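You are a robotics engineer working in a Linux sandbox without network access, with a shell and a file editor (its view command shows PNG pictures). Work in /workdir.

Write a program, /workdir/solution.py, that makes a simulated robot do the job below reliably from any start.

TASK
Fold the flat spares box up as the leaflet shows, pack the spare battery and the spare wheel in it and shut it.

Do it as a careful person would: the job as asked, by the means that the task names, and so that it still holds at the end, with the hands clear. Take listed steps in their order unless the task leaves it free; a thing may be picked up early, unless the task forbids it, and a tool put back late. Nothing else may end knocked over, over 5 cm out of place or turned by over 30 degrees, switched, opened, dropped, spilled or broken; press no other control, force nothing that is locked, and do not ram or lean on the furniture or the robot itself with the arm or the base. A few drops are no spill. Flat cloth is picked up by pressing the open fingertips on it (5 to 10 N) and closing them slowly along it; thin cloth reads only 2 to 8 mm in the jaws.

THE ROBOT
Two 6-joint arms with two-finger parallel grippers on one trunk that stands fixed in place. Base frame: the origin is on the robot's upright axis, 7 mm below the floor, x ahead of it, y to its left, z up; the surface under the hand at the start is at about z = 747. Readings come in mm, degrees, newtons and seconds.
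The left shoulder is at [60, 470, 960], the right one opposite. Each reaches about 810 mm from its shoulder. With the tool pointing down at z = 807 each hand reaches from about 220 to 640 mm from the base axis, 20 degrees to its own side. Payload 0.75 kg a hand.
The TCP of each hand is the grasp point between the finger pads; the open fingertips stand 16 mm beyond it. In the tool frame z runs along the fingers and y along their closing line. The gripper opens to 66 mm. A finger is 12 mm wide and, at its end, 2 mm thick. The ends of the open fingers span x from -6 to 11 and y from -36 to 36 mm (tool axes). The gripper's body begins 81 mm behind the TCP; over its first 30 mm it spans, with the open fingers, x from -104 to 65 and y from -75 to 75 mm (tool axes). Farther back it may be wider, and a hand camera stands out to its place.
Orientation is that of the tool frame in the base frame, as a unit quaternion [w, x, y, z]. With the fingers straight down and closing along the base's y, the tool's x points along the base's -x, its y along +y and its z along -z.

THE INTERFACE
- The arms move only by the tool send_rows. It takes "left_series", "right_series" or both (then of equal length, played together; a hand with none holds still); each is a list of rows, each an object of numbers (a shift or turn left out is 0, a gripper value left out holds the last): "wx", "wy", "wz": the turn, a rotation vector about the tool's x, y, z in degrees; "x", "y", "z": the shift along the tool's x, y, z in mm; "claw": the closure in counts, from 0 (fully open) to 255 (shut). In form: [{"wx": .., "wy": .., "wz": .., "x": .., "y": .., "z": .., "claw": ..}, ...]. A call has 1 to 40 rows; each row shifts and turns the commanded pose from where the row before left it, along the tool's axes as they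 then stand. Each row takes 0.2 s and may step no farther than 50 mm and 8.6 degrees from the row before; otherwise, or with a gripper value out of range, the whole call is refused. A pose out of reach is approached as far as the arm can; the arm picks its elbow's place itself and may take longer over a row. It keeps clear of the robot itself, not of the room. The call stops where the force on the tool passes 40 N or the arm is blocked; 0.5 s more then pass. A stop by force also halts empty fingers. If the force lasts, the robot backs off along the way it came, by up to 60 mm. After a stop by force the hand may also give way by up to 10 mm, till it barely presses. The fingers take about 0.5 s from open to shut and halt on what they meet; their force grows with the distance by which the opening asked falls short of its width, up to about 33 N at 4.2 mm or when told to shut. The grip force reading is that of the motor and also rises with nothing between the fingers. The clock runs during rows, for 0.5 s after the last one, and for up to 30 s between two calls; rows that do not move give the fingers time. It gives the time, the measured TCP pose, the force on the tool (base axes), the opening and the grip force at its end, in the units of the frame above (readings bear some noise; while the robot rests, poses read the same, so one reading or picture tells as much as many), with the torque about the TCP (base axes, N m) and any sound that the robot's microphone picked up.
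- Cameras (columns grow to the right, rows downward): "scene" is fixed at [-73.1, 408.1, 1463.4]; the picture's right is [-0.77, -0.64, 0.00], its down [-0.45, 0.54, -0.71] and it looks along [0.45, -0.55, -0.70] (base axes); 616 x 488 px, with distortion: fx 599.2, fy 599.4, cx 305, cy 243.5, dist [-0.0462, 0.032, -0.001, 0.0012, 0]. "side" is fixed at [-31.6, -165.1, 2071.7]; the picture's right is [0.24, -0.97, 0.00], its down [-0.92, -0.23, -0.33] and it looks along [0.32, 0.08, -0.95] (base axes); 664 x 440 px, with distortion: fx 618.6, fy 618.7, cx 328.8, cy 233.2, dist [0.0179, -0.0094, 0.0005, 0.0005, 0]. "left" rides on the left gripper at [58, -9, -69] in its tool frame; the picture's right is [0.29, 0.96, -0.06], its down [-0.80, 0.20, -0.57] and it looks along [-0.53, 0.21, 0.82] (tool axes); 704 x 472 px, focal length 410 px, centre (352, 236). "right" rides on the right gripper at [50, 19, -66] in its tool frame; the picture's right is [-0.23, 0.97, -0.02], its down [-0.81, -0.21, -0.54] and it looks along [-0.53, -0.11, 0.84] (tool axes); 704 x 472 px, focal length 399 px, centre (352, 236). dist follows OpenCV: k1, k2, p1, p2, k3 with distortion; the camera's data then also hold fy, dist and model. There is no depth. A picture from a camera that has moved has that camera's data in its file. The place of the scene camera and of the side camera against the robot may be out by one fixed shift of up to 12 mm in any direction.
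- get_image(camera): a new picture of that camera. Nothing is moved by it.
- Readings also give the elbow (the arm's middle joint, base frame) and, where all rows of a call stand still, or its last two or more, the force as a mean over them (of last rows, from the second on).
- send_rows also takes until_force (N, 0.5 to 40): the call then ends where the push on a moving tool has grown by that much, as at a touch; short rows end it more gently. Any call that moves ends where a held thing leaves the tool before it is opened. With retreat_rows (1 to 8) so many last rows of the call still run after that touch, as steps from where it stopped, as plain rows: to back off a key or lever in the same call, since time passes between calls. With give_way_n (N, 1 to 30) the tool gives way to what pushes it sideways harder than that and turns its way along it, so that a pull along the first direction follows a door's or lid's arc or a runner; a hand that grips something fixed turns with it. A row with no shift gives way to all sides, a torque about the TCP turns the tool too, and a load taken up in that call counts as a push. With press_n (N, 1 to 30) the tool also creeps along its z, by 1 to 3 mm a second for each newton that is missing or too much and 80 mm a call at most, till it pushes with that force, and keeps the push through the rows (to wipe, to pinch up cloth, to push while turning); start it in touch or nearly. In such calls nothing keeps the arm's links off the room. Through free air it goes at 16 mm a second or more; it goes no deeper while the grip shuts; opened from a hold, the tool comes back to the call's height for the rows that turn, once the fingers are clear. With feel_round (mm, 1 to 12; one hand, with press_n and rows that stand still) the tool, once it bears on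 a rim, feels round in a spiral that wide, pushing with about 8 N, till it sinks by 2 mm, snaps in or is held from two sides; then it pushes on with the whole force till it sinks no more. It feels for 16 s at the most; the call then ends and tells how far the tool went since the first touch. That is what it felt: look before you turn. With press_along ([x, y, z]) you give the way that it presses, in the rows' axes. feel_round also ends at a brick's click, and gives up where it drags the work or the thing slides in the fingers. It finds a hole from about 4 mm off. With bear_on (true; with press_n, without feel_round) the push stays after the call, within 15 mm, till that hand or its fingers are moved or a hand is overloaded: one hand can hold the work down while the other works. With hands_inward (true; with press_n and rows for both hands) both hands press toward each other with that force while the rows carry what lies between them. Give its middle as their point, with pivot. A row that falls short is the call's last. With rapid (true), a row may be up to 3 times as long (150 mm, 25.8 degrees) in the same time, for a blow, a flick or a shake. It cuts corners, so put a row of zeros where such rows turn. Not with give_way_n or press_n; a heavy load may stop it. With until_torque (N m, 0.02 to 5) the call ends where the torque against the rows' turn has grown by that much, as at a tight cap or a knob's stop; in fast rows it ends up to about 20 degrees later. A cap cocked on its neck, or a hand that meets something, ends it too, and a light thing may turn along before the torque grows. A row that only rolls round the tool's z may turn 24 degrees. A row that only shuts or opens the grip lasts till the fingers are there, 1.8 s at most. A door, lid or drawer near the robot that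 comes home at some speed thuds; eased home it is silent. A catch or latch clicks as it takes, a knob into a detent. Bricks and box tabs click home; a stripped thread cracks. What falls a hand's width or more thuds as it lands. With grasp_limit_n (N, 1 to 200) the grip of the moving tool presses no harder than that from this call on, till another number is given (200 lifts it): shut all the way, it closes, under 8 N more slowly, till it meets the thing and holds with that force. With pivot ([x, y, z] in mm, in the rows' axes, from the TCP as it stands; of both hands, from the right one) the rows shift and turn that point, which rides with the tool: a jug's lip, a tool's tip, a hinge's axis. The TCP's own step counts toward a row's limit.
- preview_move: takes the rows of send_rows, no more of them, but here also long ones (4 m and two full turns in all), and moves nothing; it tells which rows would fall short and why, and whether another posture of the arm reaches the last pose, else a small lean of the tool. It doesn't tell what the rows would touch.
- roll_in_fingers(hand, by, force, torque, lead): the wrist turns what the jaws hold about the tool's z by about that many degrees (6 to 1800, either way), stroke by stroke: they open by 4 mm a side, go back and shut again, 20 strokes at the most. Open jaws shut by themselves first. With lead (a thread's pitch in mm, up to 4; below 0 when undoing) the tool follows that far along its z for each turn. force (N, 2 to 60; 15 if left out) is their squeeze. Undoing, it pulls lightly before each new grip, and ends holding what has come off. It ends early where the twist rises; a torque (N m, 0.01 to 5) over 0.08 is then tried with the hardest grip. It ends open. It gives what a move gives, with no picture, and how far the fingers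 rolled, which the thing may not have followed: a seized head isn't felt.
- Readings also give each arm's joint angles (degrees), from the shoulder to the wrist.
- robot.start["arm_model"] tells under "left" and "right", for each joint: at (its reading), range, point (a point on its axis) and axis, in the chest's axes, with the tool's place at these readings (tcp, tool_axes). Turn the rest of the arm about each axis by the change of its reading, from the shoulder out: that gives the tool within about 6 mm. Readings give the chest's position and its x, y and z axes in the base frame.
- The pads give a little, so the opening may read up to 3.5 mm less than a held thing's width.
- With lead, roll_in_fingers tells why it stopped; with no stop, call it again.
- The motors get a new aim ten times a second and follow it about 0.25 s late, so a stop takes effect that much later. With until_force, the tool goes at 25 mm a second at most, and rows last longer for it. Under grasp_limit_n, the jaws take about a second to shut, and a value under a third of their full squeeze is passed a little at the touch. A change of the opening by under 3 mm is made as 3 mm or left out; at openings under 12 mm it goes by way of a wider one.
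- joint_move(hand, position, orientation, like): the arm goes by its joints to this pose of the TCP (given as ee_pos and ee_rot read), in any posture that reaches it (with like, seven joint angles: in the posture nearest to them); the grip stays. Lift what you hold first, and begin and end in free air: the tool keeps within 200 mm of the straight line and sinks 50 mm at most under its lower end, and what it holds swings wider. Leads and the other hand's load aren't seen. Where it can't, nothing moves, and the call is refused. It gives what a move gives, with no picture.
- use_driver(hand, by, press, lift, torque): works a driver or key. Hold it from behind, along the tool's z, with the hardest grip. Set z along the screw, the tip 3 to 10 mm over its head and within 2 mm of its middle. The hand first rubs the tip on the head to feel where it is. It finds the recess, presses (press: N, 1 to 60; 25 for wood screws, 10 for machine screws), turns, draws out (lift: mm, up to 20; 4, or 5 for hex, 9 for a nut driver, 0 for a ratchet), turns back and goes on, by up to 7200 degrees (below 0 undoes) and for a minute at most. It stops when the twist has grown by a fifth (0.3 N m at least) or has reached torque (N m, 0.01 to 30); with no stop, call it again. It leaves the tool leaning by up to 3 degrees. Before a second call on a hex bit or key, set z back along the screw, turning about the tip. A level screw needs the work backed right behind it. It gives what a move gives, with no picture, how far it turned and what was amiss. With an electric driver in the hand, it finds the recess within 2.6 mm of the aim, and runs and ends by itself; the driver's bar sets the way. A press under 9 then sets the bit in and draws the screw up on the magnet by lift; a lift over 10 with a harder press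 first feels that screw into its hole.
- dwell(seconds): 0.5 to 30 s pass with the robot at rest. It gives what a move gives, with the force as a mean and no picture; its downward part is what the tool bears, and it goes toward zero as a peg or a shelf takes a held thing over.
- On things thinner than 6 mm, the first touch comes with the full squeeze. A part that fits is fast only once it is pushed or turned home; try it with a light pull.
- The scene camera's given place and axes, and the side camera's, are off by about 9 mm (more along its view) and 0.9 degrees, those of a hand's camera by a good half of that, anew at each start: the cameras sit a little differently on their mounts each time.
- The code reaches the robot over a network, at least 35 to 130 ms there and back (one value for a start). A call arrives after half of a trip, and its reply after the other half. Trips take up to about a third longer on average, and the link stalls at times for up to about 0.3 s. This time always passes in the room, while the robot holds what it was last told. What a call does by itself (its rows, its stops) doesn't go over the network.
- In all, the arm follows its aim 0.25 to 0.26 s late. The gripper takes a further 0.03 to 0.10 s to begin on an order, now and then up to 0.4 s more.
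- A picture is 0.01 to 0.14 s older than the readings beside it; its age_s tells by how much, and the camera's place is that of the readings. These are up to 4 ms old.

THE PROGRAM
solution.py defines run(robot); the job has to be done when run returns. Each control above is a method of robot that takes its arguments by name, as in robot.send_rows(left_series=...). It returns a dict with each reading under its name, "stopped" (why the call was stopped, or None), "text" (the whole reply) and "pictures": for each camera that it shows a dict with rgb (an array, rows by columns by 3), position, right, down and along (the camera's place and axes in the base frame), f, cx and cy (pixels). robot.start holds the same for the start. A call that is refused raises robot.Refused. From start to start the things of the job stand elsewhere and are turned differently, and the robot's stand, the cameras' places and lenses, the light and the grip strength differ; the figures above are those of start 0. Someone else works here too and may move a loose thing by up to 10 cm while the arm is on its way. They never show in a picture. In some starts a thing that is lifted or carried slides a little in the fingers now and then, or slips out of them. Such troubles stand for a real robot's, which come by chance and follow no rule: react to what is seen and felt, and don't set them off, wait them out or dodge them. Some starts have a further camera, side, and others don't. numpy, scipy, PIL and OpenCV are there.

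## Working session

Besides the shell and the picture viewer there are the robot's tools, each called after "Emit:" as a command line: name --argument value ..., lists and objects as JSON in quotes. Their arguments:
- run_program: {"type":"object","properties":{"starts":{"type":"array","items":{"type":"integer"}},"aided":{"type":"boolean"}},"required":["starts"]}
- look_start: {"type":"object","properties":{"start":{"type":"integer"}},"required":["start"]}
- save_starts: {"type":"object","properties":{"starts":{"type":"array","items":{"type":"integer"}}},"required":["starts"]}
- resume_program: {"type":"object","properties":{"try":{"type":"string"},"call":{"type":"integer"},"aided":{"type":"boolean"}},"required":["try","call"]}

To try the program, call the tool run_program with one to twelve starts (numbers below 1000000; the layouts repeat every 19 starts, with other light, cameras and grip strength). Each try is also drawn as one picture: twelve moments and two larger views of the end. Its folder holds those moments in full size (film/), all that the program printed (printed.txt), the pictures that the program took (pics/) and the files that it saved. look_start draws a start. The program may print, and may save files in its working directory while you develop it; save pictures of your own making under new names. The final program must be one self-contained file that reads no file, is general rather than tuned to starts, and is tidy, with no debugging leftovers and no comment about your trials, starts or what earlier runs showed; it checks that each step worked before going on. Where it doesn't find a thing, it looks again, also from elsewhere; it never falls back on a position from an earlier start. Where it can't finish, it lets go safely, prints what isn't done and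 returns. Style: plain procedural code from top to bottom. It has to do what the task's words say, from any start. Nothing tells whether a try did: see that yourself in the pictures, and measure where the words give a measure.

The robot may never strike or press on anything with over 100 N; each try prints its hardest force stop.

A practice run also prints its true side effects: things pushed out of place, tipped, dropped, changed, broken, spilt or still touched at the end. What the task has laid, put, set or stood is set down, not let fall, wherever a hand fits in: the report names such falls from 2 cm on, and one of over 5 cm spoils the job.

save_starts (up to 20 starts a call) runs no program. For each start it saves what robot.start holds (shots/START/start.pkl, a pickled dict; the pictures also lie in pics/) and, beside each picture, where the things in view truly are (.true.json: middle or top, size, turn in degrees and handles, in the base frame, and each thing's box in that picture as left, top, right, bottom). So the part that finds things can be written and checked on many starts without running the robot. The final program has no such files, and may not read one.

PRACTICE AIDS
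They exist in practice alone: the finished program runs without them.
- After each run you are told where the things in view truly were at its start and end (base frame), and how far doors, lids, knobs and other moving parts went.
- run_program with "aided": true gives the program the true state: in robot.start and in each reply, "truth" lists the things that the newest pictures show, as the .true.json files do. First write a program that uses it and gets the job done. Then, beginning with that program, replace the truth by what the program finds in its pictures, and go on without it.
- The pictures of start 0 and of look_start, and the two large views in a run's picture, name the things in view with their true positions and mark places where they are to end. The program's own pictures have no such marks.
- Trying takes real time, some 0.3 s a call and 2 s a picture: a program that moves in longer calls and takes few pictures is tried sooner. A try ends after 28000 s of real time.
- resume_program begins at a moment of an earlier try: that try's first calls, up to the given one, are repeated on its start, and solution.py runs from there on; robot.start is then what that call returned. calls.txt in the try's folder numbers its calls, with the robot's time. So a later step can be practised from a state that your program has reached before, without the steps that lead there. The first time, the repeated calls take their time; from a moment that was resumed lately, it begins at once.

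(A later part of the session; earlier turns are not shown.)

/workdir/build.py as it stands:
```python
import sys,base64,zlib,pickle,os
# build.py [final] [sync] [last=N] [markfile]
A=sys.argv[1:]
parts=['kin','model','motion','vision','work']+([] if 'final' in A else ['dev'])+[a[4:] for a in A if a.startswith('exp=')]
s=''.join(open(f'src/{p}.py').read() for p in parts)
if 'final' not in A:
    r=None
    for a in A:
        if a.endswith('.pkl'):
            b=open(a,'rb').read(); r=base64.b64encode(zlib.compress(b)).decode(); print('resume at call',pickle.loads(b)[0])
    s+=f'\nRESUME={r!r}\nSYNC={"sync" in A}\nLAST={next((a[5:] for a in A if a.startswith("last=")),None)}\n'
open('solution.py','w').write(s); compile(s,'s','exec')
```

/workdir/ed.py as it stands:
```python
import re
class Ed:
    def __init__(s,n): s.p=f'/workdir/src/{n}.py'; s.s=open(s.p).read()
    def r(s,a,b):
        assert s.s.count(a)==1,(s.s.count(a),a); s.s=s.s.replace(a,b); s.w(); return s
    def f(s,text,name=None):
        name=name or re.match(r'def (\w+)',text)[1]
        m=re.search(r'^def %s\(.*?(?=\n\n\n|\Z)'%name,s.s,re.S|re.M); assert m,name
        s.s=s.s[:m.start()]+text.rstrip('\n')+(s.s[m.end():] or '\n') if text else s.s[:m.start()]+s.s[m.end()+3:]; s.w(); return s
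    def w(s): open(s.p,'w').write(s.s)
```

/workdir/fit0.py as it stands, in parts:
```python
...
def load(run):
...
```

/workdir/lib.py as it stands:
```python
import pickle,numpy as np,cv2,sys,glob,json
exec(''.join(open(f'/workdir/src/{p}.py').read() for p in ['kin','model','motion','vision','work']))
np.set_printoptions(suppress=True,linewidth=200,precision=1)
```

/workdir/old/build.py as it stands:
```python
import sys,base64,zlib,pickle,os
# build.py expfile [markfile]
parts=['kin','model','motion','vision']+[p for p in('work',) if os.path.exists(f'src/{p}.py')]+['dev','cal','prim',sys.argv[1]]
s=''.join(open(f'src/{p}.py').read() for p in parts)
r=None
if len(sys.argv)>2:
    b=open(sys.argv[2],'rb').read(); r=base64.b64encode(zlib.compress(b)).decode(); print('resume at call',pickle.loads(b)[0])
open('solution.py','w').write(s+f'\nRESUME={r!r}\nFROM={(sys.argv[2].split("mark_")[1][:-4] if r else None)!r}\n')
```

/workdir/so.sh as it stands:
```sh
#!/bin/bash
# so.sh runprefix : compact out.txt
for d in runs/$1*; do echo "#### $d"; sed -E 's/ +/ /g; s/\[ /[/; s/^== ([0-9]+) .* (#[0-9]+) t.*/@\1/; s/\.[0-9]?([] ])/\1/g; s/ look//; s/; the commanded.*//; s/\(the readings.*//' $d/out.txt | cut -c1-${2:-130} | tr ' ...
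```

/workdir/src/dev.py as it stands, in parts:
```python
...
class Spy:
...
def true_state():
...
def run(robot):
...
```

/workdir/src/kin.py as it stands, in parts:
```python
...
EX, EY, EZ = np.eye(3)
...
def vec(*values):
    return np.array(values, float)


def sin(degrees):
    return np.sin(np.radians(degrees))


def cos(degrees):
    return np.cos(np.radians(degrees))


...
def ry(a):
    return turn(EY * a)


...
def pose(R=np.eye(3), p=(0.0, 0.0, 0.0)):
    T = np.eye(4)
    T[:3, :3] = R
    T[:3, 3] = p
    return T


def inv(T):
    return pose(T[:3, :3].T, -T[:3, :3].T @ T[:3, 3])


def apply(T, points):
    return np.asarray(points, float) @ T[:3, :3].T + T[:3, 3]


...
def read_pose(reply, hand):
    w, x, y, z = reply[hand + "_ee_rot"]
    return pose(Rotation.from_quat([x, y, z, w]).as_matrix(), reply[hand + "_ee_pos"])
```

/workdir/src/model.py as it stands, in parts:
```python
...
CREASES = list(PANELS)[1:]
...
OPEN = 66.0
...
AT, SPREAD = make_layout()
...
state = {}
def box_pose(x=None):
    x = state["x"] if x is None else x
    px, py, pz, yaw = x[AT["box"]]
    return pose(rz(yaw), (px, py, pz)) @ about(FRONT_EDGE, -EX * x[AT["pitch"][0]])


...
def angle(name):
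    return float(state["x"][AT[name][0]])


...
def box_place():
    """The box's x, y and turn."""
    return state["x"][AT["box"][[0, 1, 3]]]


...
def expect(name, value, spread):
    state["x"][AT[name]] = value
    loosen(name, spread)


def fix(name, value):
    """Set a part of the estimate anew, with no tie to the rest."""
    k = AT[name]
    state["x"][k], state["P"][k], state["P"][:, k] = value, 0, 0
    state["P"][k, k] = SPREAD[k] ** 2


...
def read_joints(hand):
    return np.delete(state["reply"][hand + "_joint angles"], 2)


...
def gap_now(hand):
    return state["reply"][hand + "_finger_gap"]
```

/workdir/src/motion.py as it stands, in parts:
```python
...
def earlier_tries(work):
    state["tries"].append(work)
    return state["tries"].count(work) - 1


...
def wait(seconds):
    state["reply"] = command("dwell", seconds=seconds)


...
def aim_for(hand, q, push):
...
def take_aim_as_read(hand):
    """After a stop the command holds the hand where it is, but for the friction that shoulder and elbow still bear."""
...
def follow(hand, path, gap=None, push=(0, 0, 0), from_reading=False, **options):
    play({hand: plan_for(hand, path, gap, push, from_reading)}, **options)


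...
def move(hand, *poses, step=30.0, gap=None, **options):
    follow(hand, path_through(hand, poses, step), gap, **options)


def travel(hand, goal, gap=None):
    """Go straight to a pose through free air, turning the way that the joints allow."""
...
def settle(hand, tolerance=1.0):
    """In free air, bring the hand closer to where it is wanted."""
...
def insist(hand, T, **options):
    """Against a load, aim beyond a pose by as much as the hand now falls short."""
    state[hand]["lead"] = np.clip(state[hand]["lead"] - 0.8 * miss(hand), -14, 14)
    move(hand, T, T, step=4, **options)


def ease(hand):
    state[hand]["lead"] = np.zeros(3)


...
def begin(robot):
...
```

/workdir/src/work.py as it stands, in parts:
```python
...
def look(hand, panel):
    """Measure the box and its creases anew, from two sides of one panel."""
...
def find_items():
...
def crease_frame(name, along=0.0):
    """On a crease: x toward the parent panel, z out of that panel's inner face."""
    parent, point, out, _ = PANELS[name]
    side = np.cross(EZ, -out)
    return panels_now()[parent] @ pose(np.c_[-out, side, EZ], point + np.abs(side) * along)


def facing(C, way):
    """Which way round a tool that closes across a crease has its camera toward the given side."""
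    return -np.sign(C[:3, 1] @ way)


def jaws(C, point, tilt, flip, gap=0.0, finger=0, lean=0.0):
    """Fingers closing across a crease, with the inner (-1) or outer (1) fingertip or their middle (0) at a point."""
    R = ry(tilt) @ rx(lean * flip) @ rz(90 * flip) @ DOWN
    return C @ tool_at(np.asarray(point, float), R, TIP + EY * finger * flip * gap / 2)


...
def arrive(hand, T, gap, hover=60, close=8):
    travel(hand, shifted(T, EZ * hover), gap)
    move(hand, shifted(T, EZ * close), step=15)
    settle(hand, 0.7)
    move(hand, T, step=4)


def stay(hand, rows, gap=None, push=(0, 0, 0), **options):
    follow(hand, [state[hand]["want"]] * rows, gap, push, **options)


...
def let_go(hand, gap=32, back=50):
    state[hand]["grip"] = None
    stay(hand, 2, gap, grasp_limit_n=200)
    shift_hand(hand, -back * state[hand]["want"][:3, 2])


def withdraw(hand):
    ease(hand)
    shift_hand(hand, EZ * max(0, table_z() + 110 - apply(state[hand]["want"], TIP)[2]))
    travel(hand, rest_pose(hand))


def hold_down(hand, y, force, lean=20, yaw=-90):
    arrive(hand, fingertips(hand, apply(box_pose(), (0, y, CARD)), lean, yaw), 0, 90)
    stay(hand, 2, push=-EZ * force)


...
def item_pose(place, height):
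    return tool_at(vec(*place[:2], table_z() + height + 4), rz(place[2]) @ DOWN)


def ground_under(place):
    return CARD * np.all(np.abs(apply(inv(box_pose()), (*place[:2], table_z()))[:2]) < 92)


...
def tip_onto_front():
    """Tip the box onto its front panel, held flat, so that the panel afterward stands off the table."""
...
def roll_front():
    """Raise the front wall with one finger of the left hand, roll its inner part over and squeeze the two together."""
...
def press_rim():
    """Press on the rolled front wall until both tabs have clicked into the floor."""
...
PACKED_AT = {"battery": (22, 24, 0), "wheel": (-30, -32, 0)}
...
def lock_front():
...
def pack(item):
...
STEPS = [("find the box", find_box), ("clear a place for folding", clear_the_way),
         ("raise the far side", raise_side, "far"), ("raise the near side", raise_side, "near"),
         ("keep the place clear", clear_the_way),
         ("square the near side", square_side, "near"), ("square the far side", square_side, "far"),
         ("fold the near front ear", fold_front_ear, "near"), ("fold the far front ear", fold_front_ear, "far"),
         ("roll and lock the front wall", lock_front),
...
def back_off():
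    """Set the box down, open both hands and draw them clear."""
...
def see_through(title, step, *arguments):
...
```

```bash
cd /workdir && cat > t.py <<'E'
exec(open('lib.py').read())
R=pickle.load(open('runs/067_start17/raw.pkl','rb'))
M=[np.array(l.strip('[]\n').split(),float) for l in open('runs/067_start17/out.txt') if l[0]=='[']
S=[i for i,e in enumerate(R) if e['stopped']]
for i,m in zip(S,[vec(0,0,7)]+M):
    e=R[i]; h=e['moved'][0]; p=read_pose(e['r'],h)[:3,3]; b=R[i-1]; pb=read_pose(b['r'],h)[:3,3]; nx=R[i+1]
    print(e['n'],h[0],'before: aim-p',b['aim'][h][:3,3]-pb,'F',np.round(b['r'][h+'_force']),'moved',p-pb,'| F',np.round(e['r'][h+'_force']),'true aim-p',e['aim'][h][:3,3]+m-p)
E
python3 t.py | tr -s ' '
```

```text
436 l before: aim-p [ 1.1 -0.3 0.2] F [-6. 6. 7.] moved [-1.6 -0.4 -1.5] | F [ 4. -3. 2.] true aim-p [ 2.4 -1.1 8.9]
459 l before: aim-p [ 6. -5.5 24.2] F [-2. 1. -5.] moved [ 0.4 -0.7 1.2] | F [ 3. -5. 1.] true aim-p [ 5.5 -4.9 39. ]
463 l before: aim-p [ 1.5 -1.4 2.6] F [ 2. -1. 4.] moved [ 0. 1. -0.6] | F [ 4. -4. 1.] true aim-p [ 5.4 10. 26.5]
469 l before: aim-p [ 5.6 -7. 23.7] F [ 6. -6. -3.] moved [ 0.4 -0.5 -0.1] | F [ 5. -6. 1.] true aim-p [ 1.4 -0.2 -10.5]
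482 r before: aim-p [ 3.8 5.3 21.4] F [ 8. 5. -4.] moved [-1.5 -0.3 -4.2] | F [ 7. 7. -0.] true aim-p [10. 9.8 55.7]
488 r before: aim-p [ 6.5 4.6 21.3] F [10. 9. -3.] moved [-0.2 0.5 0. ] | F [ 1. -0. 1.] true aim-p [ 5.1 21.2 6.5]
494 r before: aim-p [3.7 2.2 4.4] F [2. 3. 4.] moved [-2.1 -1.8 -3.2] | F [ 1. 1. -0.] true aim-p [ 5.4 3.5 -8.7]
505 l before: aim-p [ 9.7 -4.3 19.1] F [ 3. -3. -5.] moved [-0.1 -0.1 0.8] | F [-2. -0. 1.] true aim-p [ 8.7 -3.6 31.1]
511 l before: aim-p [11.9 -6.1 20.7] F [-1. 0. -7.] moved [0.9 1. 0.8] | F [-1. 1. 0.] true aim-p [ 4.7 11.4 13.4]
516 l before: aim-p [ 5.2 -3.3 5.1] F [-8. 5. 1.] moved [-1.1 0.5 -1.5] | F [-6. 4. -0.] true aim-p [ 2.7 -1.4 -14.8]
529 r before: aim-p [4.5 4.6 7.7] F [ -6. -10. 0.] moved [ 0.4 -0.2 0.2] | F [1. 0. 0.] true aim-p [ 6.1 7.7 42.2]
535 r before: aim-p [ 3.8 4.3 25.4] F [ 4. 6. -4.] moved [0.5 0. 0. ] | F [0. 1. 1.] true aim-p [ 1.2 20.8 7.7]
541 r before: aim-p [2. 1.5 5.5] F [2. 3. 3.] moved [-1.2 -2.5 -5.7] | F [-1. -2. -2.] true aim-p [ 2.5 2.6 -3.2]
```

```bash
cd /workdir && cat > t.py <<'E'
exec(open('lib.py').read())
state.update(pickle.loads(pickle.load(open('runs/067_start17/mark_10.pkl','rb'))[2]))
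R=pickle.load(open('runs/067_start17/raw.pkl','rb'))
M=[np.array(l.strip('[]\n').split(),float) for l in open('runs/067_start17/out.txt') if l[0]=='[']
S=[i for i,e in enumerate(R) if e['stopped']]
for i,m in zip(S,[vec(1,0,7)]+M):
    e=R[i]; h=e['moved'][0]; state['reply']=e['r']; take_aim_as_read(h); true=state[h]['aim'][:3,3]+m; out=[]
    F=np.array(e['r'][h+'_force'])
    for w in (0,np.clip(F[2]/5,-1,1)):
        state[h]['way']=w*vec(0,1,1,0,0,0); out.append(true-aim_for(h,read_joints(h)+state['x'][AT[h+' joints']],np.zeros(3))[:3,3])
    print(e['n'],F,np.round(e['r'][h+'_torque'],1),m,*out,true-read_pose(e['r'],h)[:3,3])
E
python3 t.py | tr -s ' '; grep -h -B1 -A2 "held thing left" runs/06[0-6]*/trace.txt | grep -v -e "held thing" | cut -c1-75 | sed 's/^#[0-9]* [a-z_>]* //; s/|.*//' | tr '\n' ' ' | sed 's/--/\n/g' | head -14
```

```text
436 [ 4.1 -3.4 1.6] [ 0.2 0.1 -0.1] [1. 0. 7.] [-2.8 4.2 -2.9] [-1.5 2.7 0.9] [ 2.8 -1.8 11. ]
459 [ 3.1 -4.6 0.9] [ 0.2 0.1 -0.1] [ 0.5 -0.6 1. ] [-1.5 1.9 -5.4] [-1.1 1.3 -3.3] [ 2.4 -3. 9.7]
463 [ 4.5 -4.3 1.1] [0.1 0.2 0. ] [1.8 0.1 5.1] [-0.3 2.7 -2.2] [0.3 2. 0.4] [ 3.2 -2.5 13.1]
469 [ 4.7 -6.3 0.7] [ 0.2 0.1 -0. ] [ 1.3 -0.3 4.2] [-0.7 2.2 -2.5] [-0.3 1.7 -0.9] [ 3. -1.9 12.2]
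482 [ 6.6 7.2 -0.3] [-0.2 0.2 -0. ] [ 3.1 2.7 11.7] [0.8 0.5 5.6] [0.6 0.4 4.9] [ 6. 5.3 20.4]
488 [ 0.9 -0.1 0.6] [-0.1 0.1 0. ] [ 0.9 1.6 -0.6] [ 0.6 1.3 -1.7] [ 0.9 1.6 -0.4] [ 5.5 5.4 13. ]
494 [ 1. 0.9 -0.5] [-0.2 0.2 0. ] [-0.5 -0.6 -1.3] [-0.3 -0.4 0.1] [-0.6 -0.7 -0.9] [ 4.5 4.2 14.6]
505 [-1.9 -0.1 0.7] [ 0. -0. -0.] [ 0.5 -0.1 -2.1] [ 1. -0.4 -2. ] [ 1.7 -0.8 -0.6] [ 6.9 -4.4 9.5]
511 [-1.3 1.3 0.5] [-0.1 -0.2 0. ] [-1.1 -0. -1.9] [-0.8 -0.2 -2.2] [-0.3 -0.5 -1.2] [ 4.8 -3.6 8.8]
516 [-6.4 4.3 -0.5] [-0.1 -0.2 -0. ] [ 0.3 -0.4 -3. ] [ 3.9 -2.7 3.6] [ 3.5 -2.4 2.7] [ 9.7 -6.4 14.6]
529 [0.8 0. 0.2] [-0.1 0.1 -0. ] [ 0.7 0.9 -0.5] [ 0.6 0.8 -0.8] [ 0.7 0.9 -0.3] [ 3.8 5.8 15.8]
535 [0.4 1.2 0.7] [-0. 0.1 -0. ] [ 0.3 1. -1.1] [-0.1 0.3 -3.7] [ 0.1 0.7 -2.1] [ 2.6 5.8 13.2]
541 [-0.8 -1.6 -1.6] [ 0.2 -0.1 0. ] [-0.7 -1.6 0.7] [ 0. -0.5 5.5] [-0.5 -1.3 1.7] [ 3.6 4.4 22.1]
l g40/1 F(1,-1,-1) m(1,1,-3)  l g40/0 F(-7,11,3) m(1,0,-2) r g0/15 F(-6,-1 l g40/0 F(-1,-2,14) m(-3,1,-3)  
 l g0/14 F(4,-3,0) m(16,-192,16)  r g66/0 F(-4,0,-4) m(0,0,0)  r g66/0 F(9,1,2) m(0,0,-1)  
 l g40/0 F(-2,1,1) m(0,1,0)  l g40/0 F(0,0,4) m(0,1,0) r g0/16 F(-5,-6,2) l g40/1 F(-1,-2,21) m(-5,4,-2)  
 l g25/4 F(4,-3,5) m(-1,-3,3)  l g25/4 F(-8,5,0) m(-1,-3,3) r g0/23 F l g27/1 F(-4,4,7) m(1,-1,7)  
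 l g24/3 F(4,-4,4) m(1,-3,1)  l g24/3 F(-5,5,-1) m(1,-3,1) r g0/26 F l g27/1 F(-1,1,7) m(2,-1,7)  
 l g46/0 F(-1,0,-1) m(-5,5,-8)  l g46/0 F(-4,6,4) m(-7,5,-12) r g0/0 F l g39/22 F(-2,1,3) m(-7,5,-9)  l g39/22 F(-4,2,1) m(-7,5,-9) r g0/0 F l g38/20 F(-9,7,0) m(-6,2,-6)  
 l g46/0 F(-2,1,0) m(-4,6,-10)  l g46/0 F(-3,3,5) m(-5,5,-12) r g0/0 F l g42/0 F(-4,3,5) m(-6,6,-11)  
 l g46/0 F(-1,0,0) m(-6,6,-10)  l g46/0 F(-7,6,3) m(-5,6,-11) r g0/0 F l g42/0 F(-4,5,4) m(-6,6,-11)  
 l g45/0 F(3,-2,1) m(-4,3,-7)  l g45/0 F(-2,4,3) m(-3,2,-7) r g0/0 F( l g42/0 F(-4,3,4) m(-3,4,-6)  
```

```bash
cd /workdir && cat > t2.py <<'E'
from ed import *
m=Ed('motion')
m.f('''def take_aim_as_read(hand):
    """After a stop the command holds the hand where it is, but for the friction that shoulder and elbow still bear."""
    arm = state[hand]
    arm["way"] = np.clip(state["reply"][hand + "_force"][2] / 5, -1, 1) * vec(0, 1, 1, 0, 0, 0)
    arm["aim"] = aim_for(hand, read_joints(hand) + state["x"][AT[hand + " joints"]], np.zeros(3))
    arm["doubt"] += np.diag([5.0] * 3 + [1.0] * 3 + [0.0] * 4) ** 2
''')
w=Ed('work')
w.f('''def roll_front():
    """Raise the front wall with one finger of the left hand and roll its inner part over."""
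    C = crease_frame("front")
    flip = facing(C, -EX)

    def at(point, tilt, gap, finger=-1):
        return jaws(C, point, tilt, flip, gap, finger)

    front, roll = angle("front"), angle("rim") + angle("inner")
    for name in ("front", "rim", "inner"):
        expect(name, 90, 30)
    for side in ("near", "far"):
        expect(side + " front ear", 89, 1)
    if roll < 40:
        slope = front + roll / 2
        arrive("left", at((-125, 0, 5), -40, 0), 0)
        move("left", at(ry(slope) @ vec(-96, 0, -14), -40, 0), step=8)
        folds = np.linspace(slope, 90, 15)[1:]
        gaps, tilts = np.interp(folds, [35, 80], [0, 58]), np.interp(folds, [slope, 90], [-40, -25])
        points = [ry(fold) @ vec(-90, 0, np.interp(fold - slope, [0, 36], [-14, -3])) for fold in folds]
        follow("left", list(map(at, points, tilts, gaps)), gaps)
        points = [vec(np.interp(r, [30, 70], [0, -9]), 0, 48) + ry(r) @ vec(-3, 0, 42) for r in range(0, 97, 4)]
        follow("left", [at(point, -25, 58) for point in points])
    else:
        path = [at(ry(fold) @ vec(-35, 0, -2.5), -40, OPEN, 1) for fold in np.linspace(front - 15, 90, 12)]
        travel("left", path[0] @ pose(p=-70 * EZ), OPEN)
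        settle("left")
        move("left", *path, step=8)
    for roll, tilt, out in ((110, -25, 8), (125, -25, 6), (140, -18, 4), (155, -10, 3)):
        point = vec(6.7 - out, 0, 48) + ry(roll) @ vec(-1.5, 0, 35)
        gap = (point[0] + 1.5 + out) / cos(tilt)
        move("left", at(point, tilt, gap), gap=gap, step=5, push=-EZ * 8 * sin(roll))
    move("left", astride_front(11, 14), astride_front(11, 8), gap=27, step=4, push=-EZ * 3)
    insist("left", astride_front(11, 8), push=-EZ * 3)


def astride_front(inward, height):
    C = crease_frame("front")
    return jaws(C, (inward, 0, height), 0, facing(C, -EX))


def seat_tabs():
    """Squeeze the rolled front wall, and slide down it with a lighter grip to draw its tabs into the floor."""
    follow("left", [astride_front(3.3, 8)] * 5, 0)
    for _ in range(4):
        if gap_now("left") > 11:
            wait(4)
    if gap_now("left") < 11:
        stay("left", 6, 8.2)
        follow("left", [astride_front(3.3, z) for z in np.linspace(7, 2, 10)], push=np.outer(np.linspace(4, 20, 10), -EZ))
        stay("left", 3, push=-EZ * 4)
    let_go("left", 32 if gap_now("left") < 11 else OPEN, 70)
    ease("left")
''')
w.r('''    """Press on the rolled front wall until both tabs have clicked into the floor."""
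''','''    """Press the rolled front wall right home."""
''')
w.f('''def lock_front():
    withdraw("right")
    look("left", "front")
    closed = angle("front") > 78
    if closed and state["clicks"] >= 2 and earlier_tries("rim"):
        for name in ("front", "rim", "inner", "near front ear", "far front ear"):
            fix(name, 90)
        return True
    if closed:
        hold_down("right", -50, 14)
        if state["clicks"] < 2:
            arrive("left", astride_front(6, 8), 40, 70, 50)
            seat_tabs()
        press_rim()
    elif angle("front") + (angle("rim") + angle("inner")) / 2 < 8:
        tip_onto_front()
    else:
        state["clicks"] = 0
        hold_down("right", -50, 18)
        roll_front()
        seat_tabs()
    return False
''')
w.f('''def pack(item):
    withdraw("right")
    look("left", "floor")
    find_items()
    goal = vec(*apply(box_pose(), PACKED_AT[item])[:2], box_place()[2])
    carry(item, goal, 60)
    find_items()
    return np.linalg.norm((state["items"][item] - goal)[:2]) < 25
''')
w.r('''def carry(''','''def finger_room(place, width):
    """How far the open fingers around a place stay from the box's walls and from the battery."""
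    tips = apply(item_pose(place, 0), [(0, -width / 2, 0), (0, width / 2, 0)])
    from_walls = np.abs(np.abs(apply(inv(box_pose()), tips)[:, :2]).max(1) - 93)
    from_battery = np.linalg.norm(tips[:, :2] - state["items"]["battery"][:2], axis=1) - 35
    return min(30, *from_walls, *from_battery)


def carry(''')
w.r('''    place = state["items"][item]
    arrive("left", item_pose(place, ground_under(place)), OPEN, 55, 22)
''','''    place = state["items"][item]
    if item == "wheel":
        place = max((place + EZ * yaw for yaw in (0, 45, -45, -90)), key=lambda p: finger_room(p, OPEN))
    arrive("left", item_pose(place, ground_under(place)), OPEN if item == "wheel" else 56, 75, 22)
''')
w.r('def finger_room(place, width)','def finger_room(place)'); w.r('[(0, -width / 2, 0), (0, width / 2, 0)]','[(0, -OPEN / 2, 0), (0, OPEN / 2, 0)]'); w.r('key=lambda p: finger_room(p, OPEN)','key=finger_room')
w.f('''def run(robot):
    begin(robot)
    left_to_do = list(STEPS)
    while left_to_do and see_through(*left_to_do[0]):
        left_to_do.pop(0)
    back_off()
    if left_to_do:
        print("Not done: " + ", ".join(title for title, *_ in left_to_do) + ".")
    else:
        print("The box is folded, packed and shut.")
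''')
d=Ed('dev')
d.r("for c in CREASES if c in loose or abs(angle(c) - t.get(c, angle(c))) > 5]","for c in CREASES if c not in ('rim', 'inner') and (c in loose or abs(angle(c) - t.get(c, angle(c))) > 5)]")
d.r("            if 'box' in t: state['bias']","            if 'box' not in t: t = state['robot'].first\n                if 'box' in t: state['bias']")
d.r("            begin(Spy(robot))","            begin(Spy(robot)); state['robot'].first = true_state()")
d.r("withdraw('left')","back_off()")
E
python3 t2.py; python3 build.py; cat > s2.sh <<'E'
#!/bin/bash
./so.sh $1 ${2:-110} ${3:-420} | sed 's/ #[0-9]* \([0-9]*\)% ([-0-9,]*)/ \1/g; s/Trying to [a-z ]*:/!/g; s/stopped in row [0-9]* //g; s/the held thing left the tool/slip/g; s/the force on the tool passed its[a-z ]*/FORCE/g' | tr -d "'" | tr -s ' ' | tr '\n' ' ' | sed 's/####/\n####/g'; echo
E
chmod +x s2.sh
```

```text
(no output)
```

Emit:
run_program --starts '[17,1,7,11,12,18]' --aided true

```text
start 17: the program ran to its end; ended at 1755 s after 784 calls; force stops 0; side effects: none; picture: runs/068_start17/film.png
truly, at the start (base frame, mm): flat spares box middle [326.0, -220.0, 746.0], turned 174.0 degrees; spare battery middle [397.0, 127.0, 754.0], turned 10.0 degrees; flat spares box inside top [326.0, -222.0, 748.0], turned 174.0 degrees; spare wheel middle [291.0, 127.0, 754.0], turned -79.0 degrees; spares box leaflet middle [591.0, -304.0, 877.0], turned -91.0 degrees; flat spares box left back ear middle [428.0, -352.0, 746.0], turned to 0.0 degrees (shut 90.0, open 0.0); flat spares box left lid wing middle [406.0, -470.0, 746.0], turned to 0.0 degrees (shut 90.0, open 0.0); flat spares box left side middle [441.0, -232.0, 746.0], turned to 0.0 degrees (shut 90.0, open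 0.0); flat spares box inner wall middle [345.0, -46.0, 746.0], turned to 0.0 degrees (shut 90.0, open 0.0); flat spares box back wall middle [313.0, -340.0, 746.0], turned to -0.0 degrees (shut 90.0, open 0.0); flat spares box wall top middle [342.0, -73.0, 746.0], turned to -0.0 degrees (shut 90.0, open 0.0); flat spares box lid middle [301.0, -455.0, 746.0], turned to 0.0 degrees (shut 90.0, open 0.0); flat spares box front wall middle [339.0, -100.0, 746.0], turned to -0.0 degrees (shut 90.0, open 0.0); flat spares box right front ear middle [224.0, -86.0, 746.0], turned to -0.0 degrees (shut 90.0, open 0.0); flat spares box left front ear middle [454.0, -111.0, 746.0], turned to -0.0 degrees (shut 90.0, open 0.0); flat spares box lid flap middle [289.0, -565.0, 746.0], turned to 0.0 degrees (shut 90.0, open 0.0)
truly, at the end (base frame, mm): flat spares box middle [356.0, 101.0, 746.0], turned -180.0 degrees; spare battery middle [381.0, 123.0, 757.0], turned 0.0 degrees; flat spares box inside top [356.0, 100.0, 748.0], turned -180.0 degrees; spare wheel middle [324.0, 66.0, 757.0], turned -79.0 degrees; flat spares box wall top middle [356.0, 195.0, 795.0], turned to 86.6 degrees (shut 90.0, open 0.0); spares box leaflet middle [594.0, -304.0, 877.0], turned -91.0 degrees; flat spares box front wall middle [356.0, 198.0, 770.0], turned to 89.4 degrees (shut 90.0, open 0.0); flat spares box inner wall middle [356.0, 191.0, 771.0], turned to 92.6 degrees (shut 90.0, open 0.0); flat spares box lid flap middle [356.0, 187.0, 774.0], turned to 86.8 degrees (shut 90.0, open 0.0); flat spares box right front ear middle [293.0, 195.0, 771.0], turned to 89.6 degrees (shut 90.0, open 0.0); flat spares box left front ear middle [418.0, 195.0, 771.0], turned to 89.6 degrees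 (shut 90.0, open 0.0); flat spares box lid middle [356.0, 94.0, 794.0], turned to 92.8 degrees (shut 90.0, open 0.0); flat spares box right lid wing middle [269.0, 97.0, 775.0], turned to 89.6 degrees (shut 90.0, open 0.0); flat spares box right side middle [264.0, 101.0, 770.0], turned to 89.6 degrees (shut 90.0, open 0.0); flat spares box left lid wing middle [443.0, 98.0, 775.0], turned to 90.7 degrees (shut 90.0, open 0.0); flat spares box left side middle [448.0, 102.0, 770.0], turned to 89.5 degrees (shut 90.0, open 0.0)
truly, parts that move: flat spares box left back ear turns from 90 (shut) to 0 (open) degrees: 0 at the start, -39 to 155.7 on the way, 89.9 at the end; flat spares box left lid wing turns from 90 (shut) to 0 (open) degrees: 0 at the start, 0 to 151.6 on the way, 90.7 at the end; flat spares box left side turns from 90 (shut) to 0 (open) degrees: 0 at the start, -0.1 to 149.2 on the way, 89.5 at the end; flat spares box inner wall turns from 90 (shut) to 0 (open) degrees: 0 at the start, 0 to 110.2 on the way, 92.6 at the end; flat spares box back wall turns from 90 (shut) to 0 (open) degrees: -0 at the start, -6.4 to 90.6 on the way, 87.4 at the end; flat spares box wall top turns from 90 (shut) to 0 (open) degrees: -0 at the start, -0 to 97.5 on the way, 86.6 at the end; flat spares box lid turns from 90 (shut) to 0 (open) degrees: 0 at the start, -5.6 to 92.8 on the way, 92.8 at the end; flat spares box front wall turns from 90 (shut) to 0 (open) degrees: -0 at the start, -0 to 90.5 on the way, 89.4 at the end

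start 1: the program ran to its end; ended at 1845 s after 825 calls; force stops 0; side effects: none; picture: runs/068_start1/film.png
truly, at the start (base frame, mm): flat spares box middle [404.0, -110.0, 735.0], turned -154.0 degrees; spare battery middle [478.0, 206.0, 743.0], turned 7.0 degrees; flat spares box inside top [405.0, -112.0, 736.0], turned -154.0 degrees; spare wheel middle [369.0, 152.0, 743.0], turned -85.0 degrees; flat spares box inner wall middle [327.0, 47.0, 735.0], turned to 0.0 degrees (shut 90.0, open 0.0); flat spares box wall top middle [339.0, 23.0, 735.0], turned to -0.0 degrees (shut 90.0, open 0.0); flat spares box front wall middle [351.0, -2.0, 735.0], turned to -0.0 degrees (shut 90.0, open 0.0); flat spares box right side middle [300.0, -161.0, 735.0], turned to 0.0 degrees (shut 90.0, open 0.0); flat spares box left front ear middle [454.0, 51.0, 735.0], turned to -0.0 degrees (shut 90.0, open 0.0); flat spares box right front ear middle [246.0, -51.0, 735.0], turned to -0.0 degrees (shut 90.0, open 0.0); flat spares box right back ear middle [353.0, -269.0, 735.0], turned to 0.0 degrees (shut 90.0, open 0.0); flat spares box back wall middle [457.0, -219.0, 735.0], turned to -0.0 degrees (shut 90.0, open 0.0); flat spares box left side middle [508.0, -59.0, 735.0], turned to 0.0 degrees (shut 90.0, open 0.0); flat spares box left back ear middle [561.0, -167.0, 735.0], turned to 0.0 degrees (shut 90.0, open 0.0); flat spares box right lid wing middle [415.0, -372.0, 735.0], turned to 0.0 degrees (shut 90.0, open 0.0); flat spares box lid middle [508.0, -322.0, 735.0], turned to 0.0 degrees (shut 90.0, open 0.0)
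truly, at the end (base frame, mm): flat spares box middle [355.0, 103.0, 735.0], turned -179.0 degrees; spare battery middle [382.0, 124.0, 746.0], turned 1.0 degrees; flat spares box inside top [355.0, 101.0, 736.0], turned -179.0 degrees; spare wheel middle [326.0, 69.0, 746.0], turned -85.0 degrees; flat spares box wall top middle [354.0, 196.0, 783.0], turned to 88.1 degrees (shut 90.0, open 0.0); flat spares box front wall middle [354.0, 200.0, 759.0], turned to 89.4 degrees (shut 90.0, open 0.0); flat spares box inner wall middle [354.0, 193.0, 759.0], turned to 91.0 degrees (shut 90.0, open 0.0); flat spares box lid flap middle [355.0, 188.0, 762.0], turned to 87.1 degrees (shut 90.0, open 0.0); flat spares box right front ear middle [292.0, 196.0, 759.0], turned to 89.6 degrees (shut 90.0, open 0.0); flat spares box left front ear middle [417.0, 197.0, 759.0], turned to 89.6 degrees (shut 90.0, open 0.0); flat spares box lid middle [355.0, 96.0, 782.0], turned to 92.6 degrees (shut 90.0, open 0.0); flat spares box right lid wing middle [270.0, 98.0, 764.0], turned to 95.3 degrees (shut 90.0, open 0.0); flat spares box right side middle [264.0, 102.0, 759.0], turned to 89.2 degrees (shut 90.0, open 0.0); flat spares box left lid wing middle [441.0, 100.0, 764.0], turned to 93.6 degrees (shut 90.0, open 0.0); flat spares box left side middle [447.0, 104.0, 759.0], turned to 89.2 degrees (shut 90.0, open 0.0)
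truly, parts that move: flat spares box inner wall turns from 90 (shut) to 0 (open) degrees: 0 at the start, 0 to 109.1 on the way, 91 at the end; flat spares box wall top turns from 90 (shut) to 0 (open) degrees: -0 at the start, -0.1 to 97.4 on the way, 88.1 at the end; flat spares box front wall turns from 90 (shut) to 0 (open) degrees: -0 at the start, -0 to 90.5 on the way, 89.4 at the end; flat spares box right side turns from 90 (shut) to 0 (open) degrees: 0 at the start, -0.2 to 154.2 on the way, 89.2 at the end; flat spares box left front ear turns from 90 (shut) to 0 (open) degrees: -0 at the start, -52 to 155.2 on the way, 89.6 at the end; flat spares box right front ear turns from 90 (shut) to 0 (open) degrees: -0 at the start, -57.1 to 145 on the way, 89.6 at the end; flat spares box right back ear turns from 90 (shut) to 0 (open) degrees: 0 at the start, -57 to 151.2 on the way, 89.7 at the end; flat spares box back wall turns from 90 (shut) to 0 (open) degrees: -0 at the start, -6 to 90.5 on the way, 87.7 at the end

start 7: the program ran to its end; ended at 2175 s after 972 calls; force stops 6, the hardest at 40 N; side effects: none; picture: runs/068_start7/film.png
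truly, at the start (base frame, mm): flat spares box middle [368.0, 7.0, 743.0], turned -164.0 degrees; spare battery middle [462.0, 269.0, 751.0], turned -12.0 degrees; flat spares box inside top [368.0, 5.0, 744.0], turned -164.0 degrees; spare wheel middle [299.0, 307.0, 750.0], turned -91.0 degrees; flat spares box back wall middle [401.0, -109.0, 743.0], turned to -0.0 degrees (shut 90.0, open 0.0); flat spares box right back ear middle [290.0, -140.0, 743.0], turned to 0.0 degrees (shut 90.0, open 0.0); flat spares box right side middle [257.0, -25.0, 743.0], turned to 0.0 degrees (shut 90.0, open 0.0); flat spares box left back ear middle [512.0, -77.0, 743.0], turned to 0.0 degrees (shut 90.0, open 0.0); flat spares box left side middle [479.0, 39.0, 743.0], turned to 0.0 degrees (shut 90.0, open 0.0); flat spares box lid middle [433.0, -220.0, 743.0], turned to 0.0 degrees (shut 90.0, open 0.0); flat spares box right lid wing middle [332.0, -252.0, 743.0], turned to 0.0 degrees (shut 90.0, open 0.0); flat spares box front wall middle [335.0, 123.0, 743.0], turned to -0.0 degrees (shut 90.0, open 0.0); flat spares box right front ear middle [223.0, 93.0, 743.0], turned to -0.0 degrees (shut 90.0, open 0.0); flat spares box wall top middle [327.0, 150.0, 743.0], turned to -0.0 degrees (shut 90.0, open 0.0); flat spares box left lid wing middle [536.0, -194.0, 743.0], turned to 0.0 degrees (shut 90.0, open 0.0); flat spares box inner wall middle [320.0, 175.0, 743.0], turned to 0.0 degrees (shut 90.0, open 0.0)
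truly, at the end (base frame, mm): flat spares box middle [374.0, 105.0, 743.0], turned -174.0 degrees; spare battery middle [398.0, 119.0, 754.0], turned 6.0 degrees; flat spares box inside top [374.0, 103.0, 744.0], turned -174.0 degrees; spare wheel middle [338.0, 67.0, 753.0], turned -89.0 degrees; flat spares box lid flap middle [398.0, -140.0, 919.0], turned to 65.0 degrees (shut 90.0, open 0.0); flat spares box wall top middle [365.0, 198.0, 791.0], turned to 85.2 degrees (shut 90.0, open 0.0); flat spares box front wall middle [364.0, 201.0, 767.0], turned to 89.4 degrees (shut 90.0, open 0.0); flat spares box inner wall middle [365.0, 194.0, 768.0], turned to 93.9 degrees (shut 90.0, open 0.0); flat spares box left front ear middle [427.0, 204.0, 767.0], turned to 89.6 degrees (shut 90.0, open 0.0); flat spares box right front ear middle [302.0, 192.0, 767.0], turned to 89.6 degrees (shut 90.0, open 0.0); flat spares box right lid wing middle [303.0, -89.0, 843.0], turned to 84.4 degrees (shut 90.0, open 0.0); flat spares box lid middle [393.0, -93.0, 829.0], turned to 34.5 degrees (shut 90.0, open 0.0); flat spares box left lid wing middle [480.0, -72.0, 843.0], turned to 84.4 degrees (shut 90.0, open 0.0); flat spares box left side middle [465.0, 114.0, 767.0], turned to 89.0 degrees (shut 90.0, open 0.0); flat spares box right side middle [282.0, 96.0, 767.0], turned to 89.0 degrees (shut 90.0, open 0.0)
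truly, parts that move: flat spares box back wall turns from 90 (shut) to 0 (open) degrees: -0 at the start, -7.8 to 90.5 on the way, 17.4 at the end; flat spares box right back ear turns from 90 (shut) to 0 (open) degrees: 0 at the start, -48.6 to 153.4 on the way, 91 at the end; flat spares box right side turns from 90 (shut) to 0 (open) degrees: 0 at the start, -1.9 to 151.7 on the way, 89 at the end; flat spares box left back ear turns from 90 (shut) to 0 (open) degrees: 0 at the start, -49.4 to 154.9 on the way, 92 at the end; flat spares box left side turns from 90 (shut) to 0 (open) degrees: 0 at the start, -1.8 to 152 on the way, 89 at the end; flat spares box lid turns from 90 (shut) to 0 (open) degrees: 0 at the start, -4.9 to 62.5 on the way, 34.5 at the end; flat spares box right lid wing turns from 90 (shut) to 0 (open) degrees: 0 at the start, 0 to 153.4 on the way, 84.4 at the end; flat spares box front wall turns from 90 (shut) to 0 (open) degrees: -0 at the start, -0 to 90.5 on the way, 89.4 at the end

start 11: the program ran to its end; ended at 1710 s after 778 calls; force stops 0; side effects: none; picture: runs/068_start11/film.png
truly, at the start (base frame, mm): flat spares box middle [382.0, -166.0, 739.0], turned 161.0 degrees; spare battery middle [463.0, 76.0, 747.0], turned -10.0 degrees; flat spares box inside top [381.0, -168.0, 740.0], turned 161.0 degrees; spare wheel middle [324.0, 148.0, 747.0], turned -58.0 degrees; flat spares box back wall middle [342.0, -280.0, 739.0], turned to -0.0 degrees (shut 90.0, open 0.0); flat spares box right front ear middle [313.0, -13.0, 739.0], turned to -0.0 degrees (shut 90.0, open 0.0); flat spares box right side middle [273.0, -128.0, 739.0], turned to 0.0 degrees (shut 90.0, open 0.0); flat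 spares box right back ear middle [233.0, -241.0, 739.0], turned to 0.0 degrees (shut 90.0, open 0.0); flat spares box left side middle [491.0, -205.0, 739.0], turned to 0.0 degrees (shut 90.0, open 0.0); flat spares box inner wall middle [440.0, -1.0, 739.0], turned to 0.0 degrees (shut 90.0, open 0.0); flat spares box left back ear middle [451.0, -318.0, 739.0], turned to 0.0 degrees (shut 90.0, open 0.0); flat spares box wall top middle [431.0, -27.0, 739.0], turned to -0.0 degrees (shut 90.0, open 0.0); flat spares box front wall middle [422.0, -53.0, 739.0], turned to -0.0 degrees (shut 90.0, open 0.0); flat spares box lid middle [303.0, -389.0, 739.0], turned to 0.0 degrees (shut 90.0, open 0.0); flat spares box left front ear middle [531.0, -89.0, 739.0], turned to -0.0 degrees (shut 90.0, open 0.0); flat spares box right lid wing middle [202.0, -357.0, 739.0], turned to 0.0 degrees (shut 90.0, open 0.0)
truly, at the end (base frame, mm): flat spares box middle [353.0, 98.0, 739.0], turned 180.0 degrees; spare battery middle [378.0, 121.0, 750.0], turned 0.0 degrees; flat spares box inside top [353.0, 96.0, 740.0], turned 180.0 degrees; spare wheel middle [323.0, 62.0, 750.0], turned -59.0 degrees; flat spares box wall top middle [353.0, 191.0, 787.0], turned to 89.0 degrees (shut 90.0, open 0.0); flat spares box front wall middle [353.0, 195.0, 763.0], turned to 89.4 degrees (shut 90.0, open 0.0); flat spares box inner wall middle [353.0, 188.0, 764.0], turned to 90.2 degrees (shut 90.0, open 0.0); flat spares box lid flap middle [353.0, 183.0, 767.0], turned to 86.9 degrees (shut 90.0, open 0.0); flat spares box right front ear middle [291.0, 192.0, 763.0], turned to 89.6 degrees (shut 90.0, open 0.0); flat spares box left front ear middle [416.0, 191.0, 763.0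], turned to 89.6 degrees (shut 90.0, open 0.0); flat spares box lid middle [353.0, 91.0, 787.0], turned to 92.7 degrees (shut 90.0, open 0.0); flat spares box right lid wing middle [267.0, 94.0, 768.0], turned to 93.2 degrees (shut 90.0, open 0.0); flat spares box right side middle [261.0, 98.0, 763.0], turned to 89.5 degrees (shut 90.0, open 0.0); flat spares box left lid wing middle [439.0, 93.0, 768.0], turned to 92.3 degrees (shut 90.0, open 0.0); flat spares box left side middle [444.0, 97.0, 763.0], turned to 89.5 degrees (shut 90.0, open 0.0)
truly, parts that move: flat spares box back wall turns from 90 (shut) to 0 (open) degrees: -0 at the start, -6.9 to 90.6 on the way, 87.4 at the end; flat spares box right front ear turns from 90 (shut) to 0 (open) degrees: -0 at the start, -45 to 145.3 on the way, 89.6 at the end; flat spares box right side turns from 90 (shut) to 0 (open) degrees: 0 at the start, -1.7 to 150.8 on the way, 89.5 at the end; flat spares box right back ear turns from 90 (shut) to 0 (open) degrees: 0 at the start, -45.1 to 155.5 on the way, 89.9 at the end; flat spares box left side turns from 90 (shut) to 0 (open) degrees: 0 at the start, -1.8 to 154.5 on the way, 89.5 at the end; flat spares box inner wall turns from 90 (shut) to 0 (open) degrees: 0 at the start, 0 to 109.2 on the way, 90.2 at the end; flat spares box left back ear turns from 90 (shut) to 0 (open) degrees: 0 at the start, -57.9 to 155.8 on the way, 90 at the end; flat spares box wall top turns from 90 (shut) to 0 (open) degrees: -0 at the start, -0.1 to 97.5 on the way, 89 at the end

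start 12: the program ran to its end; ended at 1712 s after 780 calls; force stops 0; side effects: none; picture: runs/068_start12/film.png
truly, at the start (base frame, mm): flat spares box middle [381.0, -208.0, 744.0], turned 178.0 degrees; spare battery middle [409.0, 128.0, 752.0], turned -11.0 degrees; flat spares box inside top [381.0, -210.0, 746.0], turned 178.0 degrees; spare wheel middle [311.0, 101.0, 752.0], turned -94.0 degrees; flat spares box right side middle [265.0, -203.0, 744.0], turned to 0.0 degrees (shut 90.0, open 0.0); flat spares box back wall middle [376.0, -329.0, 744.0], turned to -0.0 degrees (shut 90.0, open 0.0); flat spares box right back ear middle [261.0, -324.0, 744.0], turned to 0.0 degrees (shut 90.0, open 0.0); flat spares box left side middle [496.0, -213.0, 744.0], turned to 0.0 degrees (shut 90.0, open 0.0); flat spares box front wall middle [386.0, -87.0, 744.0], turned to -0.0 degrees (shut 90.0, open 0.0); spares box leaflet middle [619.0, -242.0, 876.0], turned -94.0 degrees; flat spares box inner wall middle [388.0, -33.0, 744.0], turned to 0.0 degrees (shut 90.0, open 0.0); flat spares box left back ear middle [492.0, -333.0, 744.0], turned to 0.0 degrees (shut 90.0, open 0.0); flat spares box right front ear middle [270.0, -81.0, 744.0], turned to -0.0 degrees (shut 90.0, open 0.0); flat spares box wall top middle [387.0, -60.0, 744.0], turned to -0.0 degrees (shut 90.0, open 0.0); flat spares box lid middle [372.0, -444.0, 744.0], turned to 0.0 degrees (shut 90.0, open 0.0); flat spares box left front ear middle [501.0, -90.0, 744.0], turned to -0.0 degrees (shut 90.0, open 0.0)
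truly, at the end (base frame, mm): flat spares box middle [363.0, 105.0, 744.0], turned -179.0 degrees; spare battery middle [388.0, 124.0, 755.0], turned 0.0 degrees; flat spares box inside top [363.0, 103.0, 746.0], turned -179.0 degrees; spare wheel middle [333.0, 70.0, 755.0], turned -94.0 degrees; flat spares box wall top middle [362.0, 198.0, 793.0], turned to 87.7 degrees (shut 90.0, open 0.0); flat spares box front wall middle [361.0, 202.0, 769.0], turned to 89.4 degrees (shut 90.0, open 0.0); flat spares box inner wall middle [362.0, 194.0, 769.0], turned to 91.4 degrees (shut 90.0, open 0.0); flat spares box lid flap middle [362.0, 190.0, 772.0], turned to 86.9 degrees (shut 90.0, open 0.0); flat spares box right front ear middle [299.0, 197.0, 769.0], turned to 89.6 degrees (shut 90.0, open 0.0); flat spares box left front ear middle [424.0, 199.0, 769.0], turned to 89.6 degrees (shut 90.0, open 0.0); spares box leaflet middle [619.0, -242.0, 876.0], turned -94.0 degrees; flat spares box lid middle [363.0, 98.0, 792.0], turned to 92.7 degrees (shut 90.0, open 0.0); flat spares box right lid wing middle [277.0, 100.0, 773.0], turned to 92.0 degrees (shut 90.0, open 0.0); flat spares box right side middle [271.0, 103.0, 769.0], turned to 89.4 degrees (shut 90.0, open 0.0); flat spares box left lid wing middle [448.0, 102.0, 774.0], turned to 96.5 degrees (shut 90.0, open 0.0); flat spares box left side middle [455.0, 106.0, 769.0], turned to 89.2 degrees (shut 90.0, open 0.0)
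truly, parts that move: flat spares box right side turns from 90 (shut) to 0 (open) degrees: 0 at the start, -2.1 to 149.9 on the way, 89.4 at the end; flat spares box back wall turns from 90 (shut) to 0 (open) degrees: -0 at the start, -6.8 to 90.6 on the way, 87.4 at the end; flat spares box right back ear turns from 90 (shut) to 0 (open) degrees: 0 at the start, -41.3 to 155.7 on the way, 90.2 at the end; flat spares box left side turns from 90 (shut) to 0 (open) degrees: 0 at the start, 0 to 152 on the way, 89.2 at the end; flat spares box front wall turns from 90 (shut) to 0 (open) degrees: -0 at the start, -0 to 90.5 on the way, 89.4 at the end; flat spares box inner wall turns from 90 (shut) to 0 (open) degrees: 0 at the start, 0 to 109.4 on the way, 91.4 at the end; flat spares box left back ear turns from 90 (shut) to 0 (open) degrees: 0 at the start, -49.3 to 155.1 on the way, 90.1 at the end; flat spares box right front ear turns from 90 (shut) to 0 (open) degrees: -0 at the start, -41.6 to 147.5 on the way, 89.6 at the end

start 18: the program ran to its end; ended at 1749 s after 793 calls; force stops 0; side effects: none; picture: runs/068_start18/film.png
truly, at the start (base frame, mm): flat spares box middle [296.0, -127.0, 736.0], turned -165.0 degrees; spare battery middle [380.0, 94.0, 744.0], turned 1.0 degrees; flat spares box inside top [296.0, -129.0, 737.0], turned -165.0 degrees; spare wheel middle [256.0, 103.0, 744.0], turned -113.0 degrees; flat spares box left front ear middle [376.0, 21.0, 736.0], turned to -0.0 degrees (shut 90.0, open 0.0); flat spares box inner wall middle [251.0, 42.0, 736.0], turned to 0.0 degrees (shut 90.0, open 0.0); flat spares box wall top middle [258.0, 16.0, 736.0], turned to -0.0 degrees (shut 90.0, open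 0.0); flat spares box front wall middle [265.0, -11.0, 736.0], turned to -0.0 degrees (shut 90.0, open 0.0); flat spares box left back ear middle [438.0, -214.0, 736.0], turned to 0.0 degrees (shut 90.0, open 0.0); flat spares box left lid wing middle [460.0, -331.0, 736.0], turned to 0.0 degrees (shut 90.0, open 0.0); flat spares box back wall middle [327.0, -244.0, 736.0], turned to -0.0 degrees (shut 90.0, open 0.0); flat spares box lid middle [356.0, -356.0, 736.0], turned to 0.0 degrees (shut 90.0, open 0.0); flat spares box left side middle [407.0, -97.0, 736.0], turned to 0.0 degrees (shut 90.0, open 0.0); spares box leaflet middle [629.0, -129.0, 867.0], turned -87.0 degrees; flat spares box lid flap middle [385.0, -463.0, 736.0], turned to 0.0 degrees (shut 90.0, open 0.0); flat spares box right lid wing middle [255.0, -386.0, 736.0], turned to 0.0 degrees (shut 90.0, open 0.0)
truly, at the end (base frame, mm): flat spares box middle [353.0, 107.0, 736.0], turned -179.0 degrees; spare battery middle [380.0, 128.0, 747.0], turned 1.0 degrees; flat spares box inside top [353.0, 105.0, 737.0], turned -179.0 degrees; spare wheel middle [323.0, 73.0, 747.0], turned -113.0 degrees; flat spares box wall top middle [351.0, 200.0, 784.0], turned to 86.9 degrees (shut 90.0, open 0.0); flat spares box front wall middle [351.0, 204.0, 760.0], turned to 89.4 degrees (shut 90.0, open 0.0); flat spares box inner wall middle [351.0, 196.0, 761.0], turned to 92.3 degrees (shut 90.0, open 0.0); flat spares box lid flap middle [351.0, 193.0, 764.0], turned to 89.4 degrees (shut 90.0, open 0.0); flat spares box left front ear middle [414.0, 201.0, 760.0], turned to 89.6 degrees (shut 90.0, open 0.0); flat spares box lid middle [353.0, 101.0, 784.0], turned to 90.6 degrees (shut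 90.0, open 0.0); flat spares box right lid wing middle [267.0, 103.0, 765.0], turned to 92.0 degrees (shut 90.0, open 0.0); flat spares box right side middle [261.0, 105.0, 760.0], turned to 89.2 degrees (shut 90.0, open 0.0); flat spares box left lid wing middle [439.0, 106.0, 765.0], turned to 94.5 degrees (shut 90.0, open 0.0); flat spares box left side middle [445.0, 109.0, 760.0], turned to 89.2 degrees (shut 90.0, open 0.0)
truly, parts that move: flat spares box left front ear turns from 90 (shut) to 0 (open) degrees: -0 at the start, -46.8 to 155.5 on the way, 89.6 at the end; flat spares box inner wall turns from 90 (shut) to 0 (open) degrees: 0 at the start, 0 to 109.5 on the way, 92.3 at the end; flat spares box wall top turns from 90 (shut) to 0 (open) degrees: -0 at the start, -0.1 to 97.5 on the way, 86.9 at the end; flat spares box front wall turns from 90 (shut) to 0 (open) degrees: -0 at the start, -0 to 90.5 on the way, 89.4 at the end; flat spares box left back ear turns from 90 (shut) to 0 (open) degrees: 0 at the start, -47.2 to 155.2 on the way, 89.5 at the end; flat spares box left lid wing turns from 90 (shut) to 0 (open) degrees: 0 at the start, 0 to 157.9 on the way, 94.5 at the end; flat spares box back wall turns from 90 (shut) to 0 (open) degrees: -0 at the start, -7.2 to 90.5 on the way, 89.6 at the end; flat spares box lid turns from 90 (shut) to 0 (open) degrees: 0 at the start, -5.4 to 90.6 on the way, 90.6 at the end
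```

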